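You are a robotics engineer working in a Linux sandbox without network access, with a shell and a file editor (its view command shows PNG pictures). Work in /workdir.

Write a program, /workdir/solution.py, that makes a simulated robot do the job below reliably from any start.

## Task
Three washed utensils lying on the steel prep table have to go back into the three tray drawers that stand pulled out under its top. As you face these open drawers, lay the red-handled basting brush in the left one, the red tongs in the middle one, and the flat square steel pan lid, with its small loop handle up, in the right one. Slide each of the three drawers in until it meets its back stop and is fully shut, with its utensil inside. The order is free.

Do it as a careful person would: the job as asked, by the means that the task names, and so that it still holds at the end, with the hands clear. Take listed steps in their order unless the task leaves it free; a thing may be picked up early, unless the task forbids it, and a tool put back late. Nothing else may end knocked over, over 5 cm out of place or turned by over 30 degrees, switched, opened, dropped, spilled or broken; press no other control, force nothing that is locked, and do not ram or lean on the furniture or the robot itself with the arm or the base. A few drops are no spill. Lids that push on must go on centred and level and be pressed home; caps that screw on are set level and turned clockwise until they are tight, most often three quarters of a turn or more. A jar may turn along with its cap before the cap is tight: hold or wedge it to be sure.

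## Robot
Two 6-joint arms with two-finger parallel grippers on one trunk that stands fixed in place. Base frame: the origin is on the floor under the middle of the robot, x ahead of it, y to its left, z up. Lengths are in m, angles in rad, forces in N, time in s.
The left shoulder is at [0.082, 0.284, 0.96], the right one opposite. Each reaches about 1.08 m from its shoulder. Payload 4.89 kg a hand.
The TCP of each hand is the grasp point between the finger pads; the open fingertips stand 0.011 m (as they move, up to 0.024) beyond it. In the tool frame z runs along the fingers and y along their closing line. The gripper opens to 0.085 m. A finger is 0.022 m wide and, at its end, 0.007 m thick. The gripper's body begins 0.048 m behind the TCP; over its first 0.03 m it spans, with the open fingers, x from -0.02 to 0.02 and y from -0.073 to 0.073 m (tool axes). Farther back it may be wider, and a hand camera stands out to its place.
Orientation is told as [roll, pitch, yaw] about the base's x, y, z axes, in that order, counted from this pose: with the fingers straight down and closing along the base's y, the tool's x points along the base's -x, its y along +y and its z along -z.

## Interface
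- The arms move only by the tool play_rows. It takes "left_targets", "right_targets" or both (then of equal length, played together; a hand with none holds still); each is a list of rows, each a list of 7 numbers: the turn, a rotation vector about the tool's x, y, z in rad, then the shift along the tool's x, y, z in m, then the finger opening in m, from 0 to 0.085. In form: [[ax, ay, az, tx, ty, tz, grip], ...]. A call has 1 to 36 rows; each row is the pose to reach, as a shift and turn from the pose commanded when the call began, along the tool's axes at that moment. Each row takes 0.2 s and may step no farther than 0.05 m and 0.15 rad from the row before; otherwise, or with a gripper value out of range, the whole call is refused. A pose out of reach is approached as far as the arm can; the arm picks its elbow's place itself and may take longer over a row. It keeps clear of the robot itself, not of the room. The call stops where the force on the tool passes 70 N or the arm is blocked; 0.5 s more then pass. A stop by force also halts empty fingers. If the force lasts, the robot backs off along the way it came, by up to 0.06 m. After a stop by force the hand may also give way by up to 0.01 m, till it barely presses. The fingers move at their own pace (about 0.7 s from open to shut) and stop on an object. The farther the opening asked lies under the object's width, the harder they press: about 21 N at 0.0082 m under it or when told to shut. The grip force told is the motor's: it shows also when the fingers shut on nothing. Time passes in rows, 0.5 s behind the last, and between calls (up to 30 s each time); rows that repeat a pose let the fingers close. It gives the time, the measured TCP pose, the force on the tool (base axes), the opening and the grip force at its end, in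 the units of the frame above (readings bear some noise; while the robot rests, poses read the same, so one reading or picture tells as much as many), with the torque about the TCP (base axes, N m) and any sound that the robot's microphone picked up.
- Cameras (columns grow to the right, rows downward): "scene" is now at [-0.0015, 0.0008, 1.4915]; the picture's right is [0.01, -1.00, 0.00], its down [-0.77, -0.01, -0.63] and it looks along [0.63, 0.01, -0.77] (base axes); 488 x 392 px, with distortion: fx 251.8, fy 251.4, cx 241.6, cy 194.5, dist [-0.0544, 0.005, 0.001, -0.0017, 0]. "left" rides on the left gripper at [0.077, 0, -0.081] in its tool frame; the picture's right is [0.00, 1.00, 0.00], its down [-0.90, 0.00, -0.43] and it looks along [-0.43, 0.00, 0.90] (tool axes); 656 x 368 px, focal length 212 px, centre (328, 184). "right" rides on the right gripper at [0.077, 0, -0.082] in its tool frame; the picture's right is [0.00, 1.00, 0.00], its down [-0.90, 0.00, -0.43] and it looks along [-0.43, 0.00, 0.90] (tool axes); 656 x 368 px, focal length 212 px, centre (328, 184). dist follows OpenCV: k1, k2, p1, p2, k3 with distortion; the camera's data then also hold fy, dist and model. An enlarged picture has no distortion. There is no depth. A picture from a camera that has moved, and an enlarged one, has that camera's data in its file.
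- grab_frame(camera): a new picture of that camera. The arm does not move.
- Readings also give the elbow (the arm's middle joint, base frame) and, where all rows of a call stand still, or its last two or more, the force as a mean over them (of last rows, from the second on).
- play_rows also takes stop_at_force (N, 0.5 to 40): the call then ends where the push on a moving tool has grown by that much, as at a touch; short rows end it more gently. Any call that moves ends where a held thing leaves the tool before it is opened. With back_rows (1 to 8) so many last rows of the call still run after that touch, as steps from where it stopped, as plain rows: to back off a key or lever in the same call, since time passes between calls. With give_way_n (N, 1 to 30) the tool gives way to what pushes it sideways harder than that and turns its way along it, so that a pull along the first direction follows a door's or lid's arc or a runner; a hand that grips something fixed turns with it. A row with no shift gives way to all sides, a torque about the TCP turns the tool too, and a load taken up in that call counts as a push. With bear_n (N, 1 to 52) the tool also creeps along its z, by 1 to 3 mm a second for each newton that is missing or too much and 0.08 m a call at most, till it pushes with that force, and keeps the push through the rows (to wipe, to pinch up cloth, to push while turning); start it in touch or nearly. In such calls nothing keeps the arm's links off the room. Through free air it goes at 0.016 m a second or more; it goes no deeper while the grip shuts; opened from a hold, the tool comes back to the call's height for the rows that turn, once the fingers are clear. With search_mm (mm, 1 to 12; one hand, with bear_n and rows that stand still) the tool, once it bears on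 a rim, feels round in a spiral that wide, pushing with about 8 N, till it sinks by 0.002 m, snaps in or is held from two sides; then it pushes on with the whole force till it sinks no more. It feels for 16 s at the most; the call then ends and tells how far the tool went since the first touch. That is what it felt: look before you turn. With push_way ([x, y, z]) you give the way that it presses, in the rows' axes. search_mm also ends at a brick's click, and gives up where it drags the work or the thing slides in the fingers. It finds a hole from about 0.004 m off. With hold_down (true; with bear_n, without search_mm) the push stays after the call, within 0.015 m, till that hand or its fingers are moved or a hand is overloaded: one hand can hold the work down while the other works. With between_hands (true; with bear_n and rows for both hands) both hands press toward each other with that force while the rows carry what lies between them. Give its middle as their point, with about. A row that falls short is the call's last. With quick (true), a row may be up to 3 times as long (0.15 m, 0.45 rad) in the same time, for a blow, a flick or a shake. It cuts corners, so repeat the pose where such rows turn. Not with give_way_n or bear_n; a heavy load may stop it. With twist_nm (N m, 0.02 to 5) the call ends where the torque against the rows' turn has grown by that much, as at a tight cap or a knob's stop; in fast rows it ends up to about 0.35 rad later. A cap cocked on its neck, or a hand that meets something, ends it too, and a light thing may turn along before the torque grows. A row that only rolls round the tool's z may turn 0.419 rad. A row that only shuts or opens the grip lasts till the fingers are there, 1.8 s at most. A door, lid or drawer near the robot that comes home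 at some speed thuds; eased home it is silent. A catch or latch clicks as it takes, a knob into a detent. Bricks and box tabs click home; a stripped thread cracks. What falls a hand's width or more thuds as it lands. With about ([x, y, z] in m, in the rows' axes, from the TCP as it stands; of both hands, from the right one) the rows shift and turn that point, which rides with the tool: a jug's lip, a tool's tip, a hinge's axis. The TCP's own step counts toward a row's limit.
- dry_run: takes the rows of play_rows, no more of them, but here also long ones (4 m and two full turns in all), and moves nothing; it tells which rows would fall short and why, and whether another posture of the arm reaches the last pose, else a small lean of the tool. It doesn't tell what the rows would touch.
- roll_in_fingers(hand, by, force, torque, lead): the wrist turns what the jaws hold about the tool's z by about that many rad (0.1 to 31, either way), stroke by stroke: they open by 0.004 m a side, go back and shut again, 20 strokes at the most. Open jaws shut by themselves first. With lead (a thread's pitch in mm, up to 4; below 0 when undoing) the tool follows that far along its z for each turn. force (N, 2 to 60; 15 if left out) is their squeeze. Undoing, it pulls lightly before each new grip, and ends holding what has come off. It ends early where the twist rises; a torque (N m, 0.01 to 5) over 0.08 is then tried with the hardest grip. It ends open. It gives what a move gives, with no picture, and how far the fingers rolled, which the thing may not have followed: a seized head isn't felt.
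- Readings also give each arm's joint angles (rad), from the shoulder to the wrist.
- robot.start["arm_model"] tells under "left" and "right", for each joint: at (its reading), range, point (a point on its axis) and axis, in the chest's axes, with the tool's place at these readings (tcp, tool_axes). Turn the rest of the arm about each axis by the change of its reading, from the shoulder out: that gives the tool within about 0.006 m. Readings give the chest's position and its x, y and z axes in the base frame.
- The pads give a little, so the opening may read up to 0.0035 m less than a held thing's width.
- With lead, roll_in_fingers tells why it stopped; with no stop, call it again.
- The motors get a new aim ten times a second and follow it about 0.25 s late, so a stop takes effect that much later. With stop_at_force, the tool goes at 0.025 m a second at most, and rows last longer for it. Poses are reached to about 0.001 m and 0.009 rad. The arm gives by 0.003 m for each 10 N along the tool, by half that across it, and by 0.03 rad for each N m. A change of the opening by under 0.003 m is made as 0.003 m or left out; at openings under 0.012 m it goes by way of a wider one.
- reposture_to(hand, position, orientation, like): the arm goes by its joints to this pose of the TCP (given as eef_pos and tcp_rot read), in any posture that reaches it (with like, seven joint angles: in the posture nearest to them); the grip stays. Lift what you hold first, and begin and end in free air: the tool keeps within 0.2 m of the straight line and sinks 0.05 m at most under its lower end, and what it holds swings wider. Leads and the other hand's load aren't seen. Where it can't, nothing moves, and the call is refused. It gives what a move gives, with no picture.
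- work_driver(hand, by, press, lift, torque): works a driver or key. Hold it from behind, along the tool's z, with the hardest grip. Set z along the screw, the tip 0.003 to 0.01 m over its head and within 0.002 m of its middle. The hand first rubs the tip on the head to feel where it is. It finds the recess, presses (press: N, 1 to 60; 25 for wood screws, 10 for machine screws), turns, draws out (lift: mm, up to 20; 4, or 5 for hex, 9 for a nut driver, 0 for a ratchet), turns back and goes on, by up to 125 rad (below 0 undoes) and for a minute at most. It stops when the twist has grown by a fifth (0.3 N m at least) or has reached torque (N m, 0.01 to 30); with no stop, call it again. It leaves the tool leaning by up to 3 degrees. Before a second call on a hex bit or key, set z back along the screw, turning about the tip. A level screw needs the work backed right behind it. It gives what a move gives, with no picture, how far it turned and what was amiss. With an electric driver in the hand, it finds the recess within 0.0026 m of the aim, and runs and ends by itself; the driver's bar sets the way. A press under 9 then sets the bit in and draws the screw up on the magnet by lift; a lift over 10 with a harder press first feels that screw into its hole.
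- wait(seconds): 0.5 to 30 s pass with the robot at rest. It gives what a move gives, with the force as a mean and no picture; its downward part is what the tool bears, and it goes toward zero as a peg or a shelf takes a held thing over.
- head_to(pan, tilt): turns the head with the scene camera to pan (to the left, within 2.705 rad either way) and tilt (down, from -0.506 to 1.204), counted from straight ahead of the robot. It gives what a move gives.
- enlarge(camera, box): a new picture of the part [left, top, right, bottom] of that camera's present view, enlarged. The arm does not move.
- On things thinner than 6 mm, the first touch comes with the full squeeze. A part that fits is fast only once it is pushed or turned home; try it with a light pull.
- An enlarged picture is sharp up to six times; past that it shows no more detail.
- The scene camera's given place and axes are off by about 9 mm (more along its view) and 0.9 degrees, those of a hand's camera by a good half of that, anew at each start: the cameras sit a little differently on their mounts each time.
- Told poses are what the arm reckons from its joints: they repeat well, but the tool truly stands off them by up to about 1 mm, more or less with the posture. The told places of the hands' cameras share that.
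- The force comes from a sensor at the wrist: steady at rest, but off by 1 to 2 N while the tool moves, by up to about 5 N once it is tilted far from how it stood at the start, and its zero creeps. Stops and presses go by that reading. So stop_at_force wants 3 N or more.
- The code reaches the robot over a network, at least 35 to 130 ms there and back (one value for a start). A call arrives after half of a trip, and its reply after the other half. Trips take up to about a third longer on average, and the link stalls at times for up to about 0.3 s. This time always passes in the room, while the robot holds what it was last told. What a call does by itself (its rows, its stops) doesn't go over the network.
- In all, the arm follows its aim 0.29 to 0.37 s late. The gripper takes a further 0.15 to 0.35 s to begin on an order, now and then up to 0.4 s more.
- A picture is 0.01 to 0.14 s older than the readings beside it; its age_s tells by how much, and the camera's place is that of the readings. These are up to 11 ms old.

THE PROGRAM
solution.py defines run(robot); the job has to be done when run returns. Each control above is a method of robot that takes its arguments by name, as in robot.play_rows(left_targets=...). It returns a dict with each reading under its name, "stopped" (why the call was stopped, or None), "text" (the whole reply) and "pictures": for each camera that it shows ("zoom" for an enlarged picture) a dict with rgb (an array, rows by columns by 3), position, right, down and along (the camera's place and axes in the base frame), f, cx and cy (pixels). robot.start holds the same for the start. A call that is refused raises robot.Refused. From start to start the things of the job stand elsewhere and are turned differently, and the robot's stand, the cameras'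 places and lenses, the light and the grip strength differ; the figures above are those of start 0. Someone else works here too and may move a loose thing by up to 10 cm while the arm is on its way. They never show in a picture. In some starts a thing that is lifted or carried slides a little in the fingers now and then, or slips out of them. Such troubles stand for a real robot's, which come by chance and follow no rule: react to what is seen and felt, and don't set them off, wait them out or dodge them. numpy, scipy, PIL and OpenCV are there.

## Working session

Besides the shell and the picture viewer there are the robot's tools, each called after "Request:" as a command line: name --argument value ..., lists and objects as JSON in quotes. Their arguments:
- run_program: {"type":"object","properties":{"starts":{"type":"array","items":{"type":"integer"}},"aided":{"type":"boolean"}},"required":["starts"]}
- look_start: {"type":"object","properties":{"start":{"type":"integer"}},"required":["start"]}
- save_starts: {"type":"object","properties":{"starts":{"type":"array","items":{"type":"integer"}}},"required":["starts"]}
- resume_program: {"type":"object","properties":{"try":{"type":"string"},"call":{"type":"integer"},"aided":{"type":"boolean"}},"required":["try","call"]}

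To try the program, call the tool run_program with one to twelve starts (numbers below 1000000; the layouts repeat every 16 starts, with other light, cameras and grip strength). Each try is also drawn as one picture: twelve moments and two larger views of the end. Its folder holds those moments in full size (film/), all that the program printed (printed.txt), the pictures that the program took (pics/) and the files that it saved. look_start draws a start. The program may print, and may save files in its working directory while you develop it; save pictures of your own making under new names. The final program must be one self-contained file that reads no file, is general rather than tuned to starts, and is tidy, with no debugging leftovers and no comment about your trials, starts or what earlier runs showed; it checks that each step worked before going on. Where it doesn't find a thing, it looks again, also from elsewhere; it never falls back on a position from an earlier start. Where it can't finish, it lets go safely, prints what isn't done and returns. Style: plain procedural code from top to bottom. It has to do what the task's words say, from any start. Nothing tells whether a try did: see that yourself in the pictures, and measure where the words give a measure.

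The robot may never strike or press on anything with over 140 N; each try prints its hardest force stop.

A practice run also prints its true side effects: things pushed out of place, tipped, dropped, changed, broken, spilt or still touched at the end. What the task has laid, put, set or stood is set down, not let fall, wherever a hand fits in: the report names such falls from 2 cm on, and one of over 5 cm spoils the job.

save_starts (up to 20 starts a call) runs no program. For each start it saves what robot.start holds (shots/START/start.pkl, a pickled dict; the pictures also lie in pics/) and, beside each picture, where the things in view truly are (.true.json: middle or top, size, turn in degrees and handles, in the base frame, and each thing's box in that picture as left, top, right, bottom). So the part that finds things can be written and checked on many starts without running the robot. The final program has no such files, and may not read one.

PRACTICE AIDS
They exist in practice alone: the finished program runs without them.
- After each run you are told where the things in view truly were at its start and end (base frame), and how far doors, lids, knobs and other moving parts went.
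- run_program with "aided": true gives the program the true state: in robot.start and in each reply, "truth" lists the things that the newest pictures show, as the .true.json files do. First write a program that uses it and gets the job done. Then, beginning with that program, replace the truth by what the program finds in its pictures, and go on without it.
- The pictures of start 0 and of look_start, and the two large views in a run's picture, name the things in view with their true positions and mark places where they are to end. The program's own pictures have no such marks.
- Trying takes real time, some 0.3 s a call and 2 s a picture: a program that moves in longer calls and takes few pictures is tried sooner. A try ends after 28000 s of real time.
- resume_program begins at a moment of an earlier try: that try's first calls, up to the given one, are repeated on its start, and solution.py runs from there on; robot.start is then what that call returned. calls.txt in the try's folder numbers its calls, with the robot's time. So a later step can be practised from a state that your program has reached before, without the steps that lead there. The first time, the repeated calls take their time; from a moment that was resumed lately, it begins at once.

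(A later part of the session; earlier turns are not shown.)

Request:
run_program --starts '[15,14,8,7,2,4]' --aided true

```text
start 15: the program ran to its end; ended at 251 s after 130 calls; force stops 0; side effects: none; picture: runs/005_start15/film.png
truly, at the start (base frame, m): basting brush middle [1.055, 0.389, 0.887], turned 0.0 degrees; tool drawer tray top [0.95, 0.385, 0.719], turned -90.0 degrees; tool drawer middle [0.854, 0.385, 0.753], slid to 0.3 (shut 0.0, open 0.368); tongs middle [1.126, 0.475, 0.895], turned 5.0 degrees; scoop drawer tray top [0.95, -0.072, 0.719], turned -90.0 degrees; scoop drawer middle [0.854, -0.072, 0.753], slid to 0.3 (shut 0.0, open 0.368); sixth-size pan lid middle [1.104, -0.587, 0.898], turned -118.0 degrees; lid drawer tray top [0.95, -0.529, 0.719], turned -90.0 degrees; lid drawer middle [0.854, -0.529, 0.753], slid to 0.3 (shut 0.0, open 0.368)
truly, at the end (base frame, m): tool drawer middle [1.154, 0.385, 0.753], slid to -0.0 (shut 0.0, open 0.368); scoop drawer middle [1.154, -0.072, 0.753], slid to -0.0 (shut 0.0, open 0.368); sixth-size pan lid middle [1.192, -0.523, 0.737], turned -89.0 degrees; lid drawer middle [1.154, -0.529, 0.753], slid to -0.0 (shut 0.0, open 0.368)
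truly, parts that move: tool drawer slides from 0 (shut) to 368 (open) mm: 300 at the start, -0 to 300 on the way, -0 at the end; scoop drawer slides from 0 (shut) to 368 (open) mm: 300 at the start, -0 to 300 on the way, -0 at the end; lid drawer slides from 0 (shut) to 368 (open) mm: 300 at the start, -0 to 300 on the way, -0 at the end; spinner crank turns from 0 (shut) to 360 (open) degrees: -0 at the start, -0 to -0 on the way, -0 at the end; microwave timer dial turns from 0 (shut) to 300 (open) degrees: 0 at the start, 0 to 0 on the way, 0 at the end; microwave power dial turns from 0 (shut) to 180 (open) degrees: 180 at the start, 180 to 180 on the way, 180 at the end; microwave door turns from 0 (shut) to 100 (open) degrees: 0 at the start, 0 to 0 on the way, 0 at the end; toaster cancel button slides from 0 (shut) to 2 (open) mm: -0 at the start, -0 to -0 on the way, -0 at the end

start 14: the program ran to its end; ended at 246 s after 130 calls; force stops 0; side effects: none; picture: runs/005_start14/film.png
truly, at the start (base frame, m): basting brush middle [0.9, 0.404, 0.887], turned 88.0 degrees; tool drawer tray top [0.85, 0.385, 0.719], turned -90.0 degrees; tool drawer middle [0.754, 0.385, 0.753], slid to 0.3 (shut 0.0, open 0.368); tongs middle [1.04, 0.555, 0.895], turned -122.0 degrees; scoop drawer tray top [0.85, -0.072, 0.719], turned -90.0 degrees; scoop drawer middle [0.754, -0.072, 0.753], slid to 0.3 (shut 0.0, open 0.368); sixth-size pan lid middle [1.027, -0.468, 0.898], turned -64.0 degrees; lid drawer tray top [0.85, -0.529, 0.719], turned -90.0 degrees; lid drawer middle [0.754, -0.529, 0.753], slid to 0.3 (shut 0.0, open 0.368); spinner crank middle [0.935, -0.263, 1.114], turned to -0.0 degrees (shut 0.0, open 360.0)
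truly, at the end (base frame, m): tool drawer middle [1.054, 0.385, 0.753], slid to -0.0 (shut 0.0, open 0.368); scoop drawer middle [1.054, -0.072, 0.753], slid to -0.0 (shut 0.0, open 0.368); sixth-size pan lid middle [1.063, -0.532, 0.737], turned -90.0 degrees; lid drawer middle [1.054, -0.529, 0.753], slid to -0.0 (shut 0.0, open 0.368)
truly, parts that move: tool drawer slides from 0 (shut) to 368 (open) mm: 300 at the start, -0 to 300 on the way, -0 at the end; scoop drawer slides from 0 (shut) to 368 (open) mm: 300 at the start, 0 to 300 on the way, -0 at the end; lid drawer slides from 0 (shut) to 368 (open) mm: 300 at the start, -0 to 300 on the way, -0 at the end; spinner crank turns from 0 (shut) to 360 (open) degrees: -0 at the start, -0 to -0 on the way, -0 at the end; microwave power dial turns from 0 (shut) to 180 (open) degrees: 180 at the start, 180 to 180 on the way, 180 at the end; microwave timer dial turns from 0 (shut) to 300 (open) degrees: 0 at the start, 0 to 0 on the way, 0 at the end; microwave door turns from 0 (shut) to 100 (open) degrees: 0 at the start, 0 to 0 on the way, 0 at the end; microwave turntable turns from 0 (shut) to 90 (open) degrees: 0 at the start, 0 to 0 on the way, 0 at the end

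start 8: the program ran to its end; ended at 235 s after 129 calls; force stops 0; side effects: none; picture: runs/005_start8/film.png
truly, at the start (base frame, m): basting brush middle [0.805, 0.439, 0.887], turned 0.0 degrees; tool drawer tray top [0.7, 0.436, 0.719], turned -90.0 degrees; tool drawer middle [0.604, 0.435, 0.753], slid to 0.3 (shut 0.0, open 0.368); tongs middle [0.855, 0.583, 0.895], turned -20.0 degrees; scoop drawer tray top [0.7, -0.021, 0.719], turned -90.0 degrees; scoop drawer middle [0.604, -0.022, 0.753], slid to 0.3 (shut 0.0, open 0.368); sixth-size pan lid middle [0.815, -0.509, 0.898], turned -80.0 degrees; lid drawer tray top [0.7, -0.478, 0.719], turned -90.0 degrees; lid drawer middle [0.604, -0.479, 0.753], slid to 0.3 (shut 0.0, open 0.368); spinner crank middle [0.785, -0.213, 1.114], turned to -0.0 degrees (shut 0.0, open 360.0); salad spinner middle [0.862, -0.17, 0.985], turned -90.0 degrees; spinner basket middle [0.87, -0.17, 0.936], turned to -0.0 degrees (shut 0.0, open 360.0); wet radish middle [0.796, 0.0, 0.894], turned -83.0 degrees; wet radish middle [0.787, 0.031, 0.893], turned -89.0 degrees; mug middle [0.83, 0.234, 0.926], turned -90.0 degrees; wet radish middle [0.788, 0.074, 0.893], turned -90.0 degrees
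truly, at the end (base frame, m): tool drawer middle [0.904, 0.435, 0.753], slid to -0.0 (shut 0.0, open 0.368); scoop drawer middle [0.904, -0.022, 0.753], slid to -0.0 (shut 0.0, open 0.368); sixth-size pan lid middle [0.911, -0.478, 0.737], turned -90.0 degrees; lid drawer middle [0.904, -0.479, 0.753], slid to -0.0 (shut 0.0, open 0.368)
truly, parts that move: tool drawer slides from 0 (shut) to 368 (open) mm: 300 at the start, -0 to 300 on the way, -0 at the end; scoop drawer slides from 0 (shut) to 368 (open) mm: 300 at the start, -0 to 300 on the way, -0 at the end; lid drawer slides from 0 (shut) to 368 (open) mm: 300 at the start, -0 to 300 on the way, -0 at the end; spinner crank turns from 0 (shut) to 360 (open) degrees: -0 at the start, -0 to -0 on the way, -0 at the end; spinner basket turns from 0 (shut) to 360 (open) degrees: -0 at the start, -0 to -0 on the way, -0 at the end; microwave power dial turns from 0 (shut) to 180 (open) degrees: 180 at the start, 180 to 180 on the way, 180 at the end; microwave timer dial turns from 0 (shut) to 300 (open) degrees: 0 at the start, 0 to 0 on the way, 0 at the end; microwave door turns from 0 (shut) to 100 (open) degrees: 0 at the start, 0 to 0 on the way, 0 at the end

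start 7: the program ran to its end; ended at 274 s after 141 calls; force stops 0; side effects: none; picture: runs/005_start7/film.png
truly, at the start (base frame, m): basting brush middle [1.075, 0.376, 0.887], turned 176.0 degrees; tool drawer tray top [0.9, 0.435, 0.719], turned -90.0 degrees; tool drawer middle [0.804, 0.435, 0.753], slid to 0.3 (shut 0.0, open 0.368); tongs middle [1.08, 0.586, 0.895], turned 31.0 degrees; scoop drawer tray top [0.9, -0.022, 0.719], turned -90.0 degrees; scoop drawer middle [0.804, -0.022, 0.753], slid to 0.3 (shut 0.0, open 0.368); sixth-size pan lid middle [1.041, -0.564, 0.898], turned 53.0 degrees; lid drawer tray top [0.9, -0.479, 0.719], turned -90.0 degrees; lid drawer middle [0.804, -0.479, 0.753], slid to 0.3 (shut 0.0, open 0.368); spinner crank middle [0.985, -0.213, 1.114], turned to -0.0 degrees (shut 0.0, open 360.0)
truly, at the end (base frame, m): tool drawer middle [1.104, 0.435, 0.753], slid to -0.0 (shut 0.0, open 0.368); scoop drawer middle [1.104, -0.022, 0.753], slid to -0.0 (shut 0.0, open 0.368); sixth-size pan lid middle [1.117, -0.477, 0.737], turned 89.0 degrees; lid drawer middle [1.104, -0.479, 0.753], slid to -0.0 (shut 0.0, open 0.368)
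truly, parts that move: tool drawer slides from 0 (shut) to 368 (open) mm: 300 at the start, -0 to 300 on the way, -0 at the end; scoop drawer slides from 0 (shut) to 368 (open) mm: 300 at the start, -0 to 300 on the way, -0 at the end; lid drawer slides from 0 (shut) to 368 (open) mm: 300 at the start, -0 to 300 on the way, -0 at the end; spinner crank turns from 0 (shut) to 360 (open) degrees: -0 at the start, -0 to -0 on the way, -0 at the end; microwave timer dial turns from 0 (shut) to 300 (open) degrees: 0 at the start, 0 to 0 on the way, 0 at the end; microwave power dial turns from 0 (shut) to 180 (open) degrees: 180 at the start, 180 to 180 on the way, 180 at the end; microwave door turns from 0 (shut) to 100 (open) degrees: 0 at the start, 0 to 0 on the way, 0 at the end; spinner basket turns from 0 (shut) to 360 (open) degrees: -0 at the start, -0 to -0 on the way, -0 at the end

start 2: the program ran to its end; ended at 244 s after 130 calls; force stops 0; side effects: none; picture: runs/005_start2/film.png
truly, at the start (base frame, m): basting brush middle [0.904, 0.124, 0.887], turned -9.0 degrees; tool drawer tray top [0.8, 0.236, 0.719], turned -90.0 degrees; tool drawer middle [0.704, 0.235, 0.753], slid to 0.3 (shut 0.0, open 0.368); tongs middle [0.998, 0.311, 0.895], turned -164.0 degrees; scoop drawer tray top [0.8, -0.221, 0.719], turned -90.0 degrees; scoop drawer middle [0.704, -0.222, 0.753], slid to 0.3 (shut 0.0, open 0.368); sixth-size pan lid middle [0.919, -0.71, 0.898], turned 176.0 degrees; lid drawer tray top [0.8, -0.678, 0.719], turned -90.0 degrees; lid drawer middle [0.704, -0.679, 0.753], slid to 0.3 (shut 0.0, open 0.368); spinner crank middle [0.885, -0.413, 1.114], turned to -0.0 degrees (shut 0.0, open 360.0)
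truly, at the end (base frame, m): tool drawer middle [1.004, 0.235, 0.753], slid to -0.0 (shut 0.0, open 0.368); scoop drawer middle [1.004, -0.222, 0.753], slid to -0.0 (shut 0.0, open 0.368); sixth-size pan lid middle [1.031, -0.678, 0.737], turned -180.0 degrees; lid drawer middle [1.004, -0.679, 0.753], slid to -0.0 (shut 0.0, open 0.368)
truly, parts that move: tool drawer slides from 0 (shut) to 368 (open) mm: 300 at the start, -0 to 300 on the way, -0 at the end; scoop drawer slides from 0 (shut) to 368 (open) mm: 300 at the start, -0 to 300 on the way, -0 at the end; lid drawer slides from 0 (shut) to 368 (open) mm: 300 at the start, -0 to 300 on the way, -0 at the end; spinner crank turns from 0 (shut) to 360 (open) degrees: -0 at the start, -0 to -0 on the way, -0 at the end; microwave timer dial turns from 0 (shut) to 300 (open) degrees: 0 at the start, 0 to 0 on the way, 0 at the end; microwave power dial turns from 0 (shut) to 180 (open) degrees: 180 at the start, 180 to 180 on the way, 180 at the end; microwave door turns from 0 (shut) to 100 (open) degrees: 0 at the start, 0 to 0 on the way, -0 at the end; microwave turntable turns from 0 (shut) to 90 (open) degrees: 0 at the start, 0 to 0 on the way, 0 at the end

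start 4: the program ran to its end; ended at 268 s after 143 calls; force stops 0; side effects: basting brush was dropped, not set down; basting brush was let fall 16 cm into its place; picture: runs/005_start4/film.png
truly, at the start (base frame, m): basting brush middle [1.003, 0.454, 0.887], turned 3.0 degrees; tool drawer tray top [0.9, 0.535, 0.719], turned -90.0 degrees; tool drawer middle [0.804, 0.535, 0.753], slid to 0.3 (shut 0.0, open 0.368); tongs middle [1.044, 0.63, 0.895], turned 18.0 degrees; scoop drawer tray top [0.9, 0.078, 0.719], turned -90.0 degrees; scoop drawer middle [0.804, 0.078, 0.753], slid to 0.3 (shut 0.0, open 0.368); sixth-size pan lid middle [1.071, -0.447, 0.898], turned -92.0 degrees; lid drawer tray top [0.9, -0.379, 0.719], turned -90.0 degrees; lid drawer middle [0.804, -0.379, 0.753], slid to 0.3 (shut 0.0, open 0.368)
truly, at the end (base frame, m): tool drawer middle [1.104, 0.535, 0.753], slid to -0.0 (shut 0.0, open 0.368); scoop drawer middle [1.104, 0.078, 0.753], slid to -0.0 (shut 0.0, open 0.368); sixth-size pan lid middle [1.117, -0.32, 0.737], turned -89.0 degrees; lid drawer middle [1.104, -0.379, 0.753], slid to -0.0 (shut 0.0, open 0.368)
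truly, parts that move: tool drawer slides from 0 (shut) to 368 (open) mm: 300 at the start, -0 to 300 on the way, -0 at the end; scoop drawer slides from 0 (shut) to 368 (open) mm: 300 at the start, -0 to 300 on the way, -0 at the end; lid drawer slides from 0 (shut) to 368 (open) mm: 300 at the start, -0 to 300 on the way, -0 at the end; spinner crank turns from 0 (shut) to 360 (open) degrees: -0 at the start, -0 to -0 on the way, -0 at the end; microwave timer dial turns from 0 (shut) to 300 (open) degrees: 0 at the start, 0 to 0 on the way, 0 at the end; microwave power dial turns from 0 (shut) to 180 (open) degrees: 180 at the start, 180 to 180 on the way, 180 at the end; microwave door turns from 0 (shut) to 100 (open) degrees: 0 at the start, 0 to 0 on the way, 0 at the end; spinner basket turns from 0 (shut) to 360 (open) degrees: -0 at the start, -0 to -0 on the way, -0 at the end
```

```bash
cd /workdir; for s in 15 14 8 7 2; do echo "## $s"; grep -E 'MOVED|LOST|heard|reach|False  |^IN|set |no p' runs/005_start$s/log.txt | cut -c1-120; done; echo "## 4"; head -36 runs/005_start4/log.txt | cut -c1-260; grep -E 'MOVED|LOST|heard|reach|False  |^IN|set |no p' runs/005_start4/log.txt | cut -c1-120
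```

```text
## 15
 43.8 set 0.0033     [-0.080 0.416 0.751|   0  -0  17] w0.0180 f24 [-0.1 -0.4  1.3] False stopped in row 16 (left hand):
IN [-0.079  0.417  0.719  0.   ] {'brush': 0, 'tongs': 0, 'lid': 0}
 91.9 set 0.0003     [-0.099 0.020 0.749|   0   0  14] w0.0136 f25 [ 0.4 -0.2  1.4] False stopped in row 24 (left hand):
IN [-0.057  0.017  0.719 -0.122] {'brush': 0, 'tongs': 0, 'lid': 0}
132.3 set -0.0006    [-0.100 -0.457 0.765|  90 -38  15] w0.0080 f24 [ 0.4 -2.6 -0.5] False stopped in row 13 (right hand
IN [-0.088 -0.451  0.719 -1.553] {'brush': 0, 'tongs': 0, 'lid': 0}
## 14
 40.8 set 0.0033     [-0.099 0.397 0.749|  10   0   1] w0.0180 f39 [-0.1  0.5 -0.9] False stopped in row 12 (left hand):
IN [-0.104  0.396  0.719  0.175] {'brush': 0, 'tongs': 0, 'lid': 0}
 83.0 set 0.0022     [-0.060 -0.021 0.751|  -0  -0  22] w0.0125 f39 [0.6 0.3 1.1] False stopped in row 14 (left hand): t
IN [-0.056 -0.022  0.719  3.107] {'brush': 0, 'tongs': 0, 'lid': 0}
127.2 set -0.0007    [-0.120 -0.458 0.760| -90  15  10] w0.0075 f39 [0.4 0.2 0.9] False stopped in row 13 (right hand): 
IN [-0.117 -0.46   0.719 -1.571] {'brush': 0, 'tongs': 0, 'lid': 0}
201.0 creep          [-0.004 0.457 0.798|  -0   0  60] w0.0000 f28 [-15.5   5.1  -1.2] None  ['heard: thud']
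## 8
 43.0 set 0.0028     [-0.100 0.398 0.748|  10  -0   1] w0.0179 f28 [-0.1  0.8  0. ] False stopped in row 12 (left hand):
IN [-0.104  0.397  0.719  0.175] {'brush': 0, 'tongs': 0, 'lid': 0}
 80.4 set 0.0044     [-0.100 -0.020 0.751|  20   0  -0] w0.0125 f27 [0.2 0.5 1.3] False stopped in row 10 (left hand): t
IN [-0.103 -0.021  0.719  0.349] {'brush': 0, 'tongs': 0, 'lid': 0}
119.4 set 0.0000     [-0.119 -0.456 0.758| -90   0   0] w0.0074 f28 [-0.1 -0.2  0.4] False stopped in row 13 (right hand
IN [-0.119 -0.457  0.719 -1.571] {'brush': 0, 'tongs': 0, 'lid': 0}
## 7
MOVED at near [0.145 0.398 0.88  3.072] [0.134 0.451 0.88  3.037]
MOVED at pre [0.134 0.451 0.88  3.037] [0.133 0.459 0.88  3.037]
 53.6 set 0.0019     [-0.079 0.417 0.750|   0  -0  18] w0.0180 f37 [0.7 0.  0.6] False stopped in row 17 (left hand): th
IN [-0.067  0.417  0.719 -3.142] {'brush': 0, 'tongs': 0, 'lid': 0}
109.2 set 0.0024     [-0.100 -0.000 0.751|-180   0 -28] w0.0124 f33 [ 0.5 -0.2  2.2] False stopped in row 16 (left hand)
IN [-0.096  0.001  0.719 -0.017] {'brush': 0, 'tongs': 0, 'lid': 0}
155.8 set -0.0001    [-0.119 -0.457 0.763|  90 -23  10] w0.0080 f37 [-1.4  0.8  0.5] False stopped in row 13 (right hand
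IN [-0.113 -0.455  0.719  1.553] {'brush': 0, 'tongs': 0, 'lid': 0}
## 2
 40.5 set -0.0002    [-0.119 0.417 0.745|  -0   0  -0] w0.0180 f38 [ 0.1 -0.1 -0.3] False stopped in row 12 (left hand):
IN [-0.084  0.417  0.719  0.   ] {'brush': 0, 'tongs': 0, 'lid': 0}
 88.1 set 0.0019     [-0.080 0.020 0.750| -20  -0   8] w0.0122 f37 [-0.9  0.1  1.6] False stopped in row 14 (left hand):
IN [-0.078  0.018  0.719  2.775] {'brush': 0, 'tongs': 0, 'lid': 0}
128.5 set 0.0021     [-0.100 -0.457 0.760|  -0   0  10] w0.0076 f37 [ 0.8  0.6 -0.1] False stopped in row 13 (right hand
IN [-0.099 -0.457  0.719 -3.142] {'brush': 0, 'tongs': 0, 'lid': 0}
## 4
 10.9 survey         [-0.147 0.457 1.160|  -0   0  -0] w0.0852 f0 [ 0.3  0.3 -0.5] True  
 15.1 survey         [-0.148 -0.456 1.162|   0   0   0] w0.0852 f0 [-0.3  0.2 -0.1] True  
== brush [0.073 0.376 0.88  0.052]
 18.0 pre            [0.033 0.374 1.027|   3  -0  10] w0.0852 f0 [ 0.5  0.4 -0.1] True  
 19.9 near           [0.047 0.376 0.947|   3  -0  10] w0.0423 f0 [0.3 0.3 0.3] True  
 22.4 down           [0.054 0.375 0.907|   3   0  10] w0.0423 f0 [0.8 0.5 0.2] True  
 24.6 shut           [0.054 0.375 0.907|   3   0  10] w0.0180 f32 [0.3 0.3 0.6] None  
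 26.0 lift           [0.054 0.375 0.928|   3  -0  10] w0.0180 f31 [ 0.5  0.5 -1.7] True  
[0.073 0.375 0.899 0.052] {'brush': 1, 'tongs': 0, 'lid': 0}
 31.3 over           [-0.140 0.371 0.922|  30  -0  10] w0.0000 f24 [ 0.2  0.2 -0.1] False stopped in row 23 (left hand): the held thing left the tool; the commanded pose is now the measured one ['heard: thud']
[-0.124  0.372  0.719  0.349] {'brush': 0, 'tongs': 0, 'lid': 0}
LOST? low a turn about the tool's z of: [3.316, -2.618]
chest position: [0.0001, -0.0001, 0.9602]
chest axes: [[1.0, 0.0, 0.0], [0.0, 1.0, 0.0], [0.0, 0.0, 1.0]]
head pan, tilt: [0.0, 0.721]
heard: thud
stopped in row 23 (left hand): the held thing left the tool; the commanded pose is now the measured one
== brush [0.073 0.376 0.88  0.052]
{'brush': array([-0.124,  0.372,  0.719,  0.349]), 'tongs': array([0.099, 0.533, 0.88 , 0.314]), 'lid': array([ 0.141, -0.525,  0.88 , -1.606])} {'brush': 0, 'tongs': 0, 'lid': 0}
 42.7 pre            [-0.121 0.373 0.864|  20   0   0] w0.0848 f0 [ 0.2  0.3 -0.3] True  
 45.1 near           [-0.119 0.373 0.786|  20   0   0] w0.0420 f0 [ 0.1  0.  -0.1] True  
 47.7 down           [-0.119 0.374 0.745|  20  -0  -0] w0.0420 f0 [0.  0.3 0.1] True  
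 49.7 shut           [-0.120 0.374 0.745|  20  -0  -0] w0.0180 f32 [-0.1  0.1 -0.1] None  
 51.1 lift           [-0.120 0.374 0.765|  20   0  -0] w0.0180 f32 [ 0.   0.  -1.8] True  
[-0.124  0.372  0.729  0.349] {'brush': 3, 'tongs': 0, 'lid': 0}
 54.6 over           [-0.135 0.397 0.917|  40  -0   0] w0.0180 f32 [ 0.5  0.  -2. ] True  
[-0.139  0.394  0.881  0.698] {'brush': 3, 'tongs': 0, 'lid': 0}
 60.9 gate           [-0.135 0.397 0.787|  40  -0  -0] w0.0180 f32 [ 0.   0.3 -1.3] True  
 63.2 above          [-0.100 0.396 0.786|  10   0   0] w0.0180 f32 [-0.2  0.3 -1.5] True  
[-0.105  0.395  0.749  0.175] {'brush': 3, 'tongs': 0, 'lid': 0}
 66.4 set 0.0039     [-0.100 0.397 0.749|  10   0   1] w0.0180 f32 [ 0.1  0.2 -1.2] False stopped in row 12 (left hand): the force on the tool changed by as much as was asked; the commanded pose now lies on the row's line, as far along as t 
[-0.104  0.396  0.719  0.175] {'brush': 1, 'tongs': 0, 'lid': 0}
 68.3 open           [-0.101 0.398 0.750|  10   0  -0] w0.0423 f0 [ 0.3  0.2 -0.2] None  
 71.8 out            [-0.135 0.397 0.917|  40  -0  -0] w0.0423 f0 [ 0.1  0.4 -0.9] True  
 73.8 check          [-0.095 0.397 0.991|   0   0  -0] w0.0852 f0 [ 0.3  0.  -0.8] True  
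IN [-0.104  0.396  0.719  0.175] {'brush': 0, 'tongs': 0, 'lid': 0}
 31.3 over           [-0.140 0.371 0.922|  30  -0  10] w0.0000 f24 [ 0.2  0.2 -0.1] False stopped in row 23 (left hand):
LOST? low a turn about the tool's z of: [3.316, -2.618]
heard: thud
 66.4 set 0.0039     [-0.100 0.397 0.749|  10   0   1] w0.0180 f32 [ 0.1  0.2 -1.2] False stopped in row 12 (left hand):
IN [-0.104  0.396  0.719  0.175] {'brush': 0, 'tongs': 0, 'lid': 0}
108.1 set -0.0006    [-0.080 -0.020 0.748|   0  -0  17] w0.0124 f31 [1.  0.  0.3] False stopped in row 16 (left hand): t
IN [-0.076 -0.019  0.719 -0.035] {'brush': 0, 'tongs': 0, 'lid': 0}
150.2 set -0.0004    [-0.120 -0.397 0.763|  90 -30  -0] w0.0077 f32 [-0.3 -0.6  0. ] False stopped in row 13 (right hand
IN [-0.113 -0.398  0.719 -1.553] {'brush': 0, 'tongs': 0, 'lid': 0}
```

```bash
cd /workdir; ls runs; wc -l src/*.py tools/*.py
```

```text
002_start13
003_start13
004_start0
005_start14
005_start15
005_start2
005_start4
005_start7
005_start8
  183 src/a_model.py
  273 src/b_plan.py
   73 src/c_move.py
  106 src/z_aided.py
    3 tools/build.py
   40 tools/dev.py
   15 tools/mont.py
   11 tools/summ.py
   15 tools/tplan.py
   17 tools/truths.py
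  736 total
```

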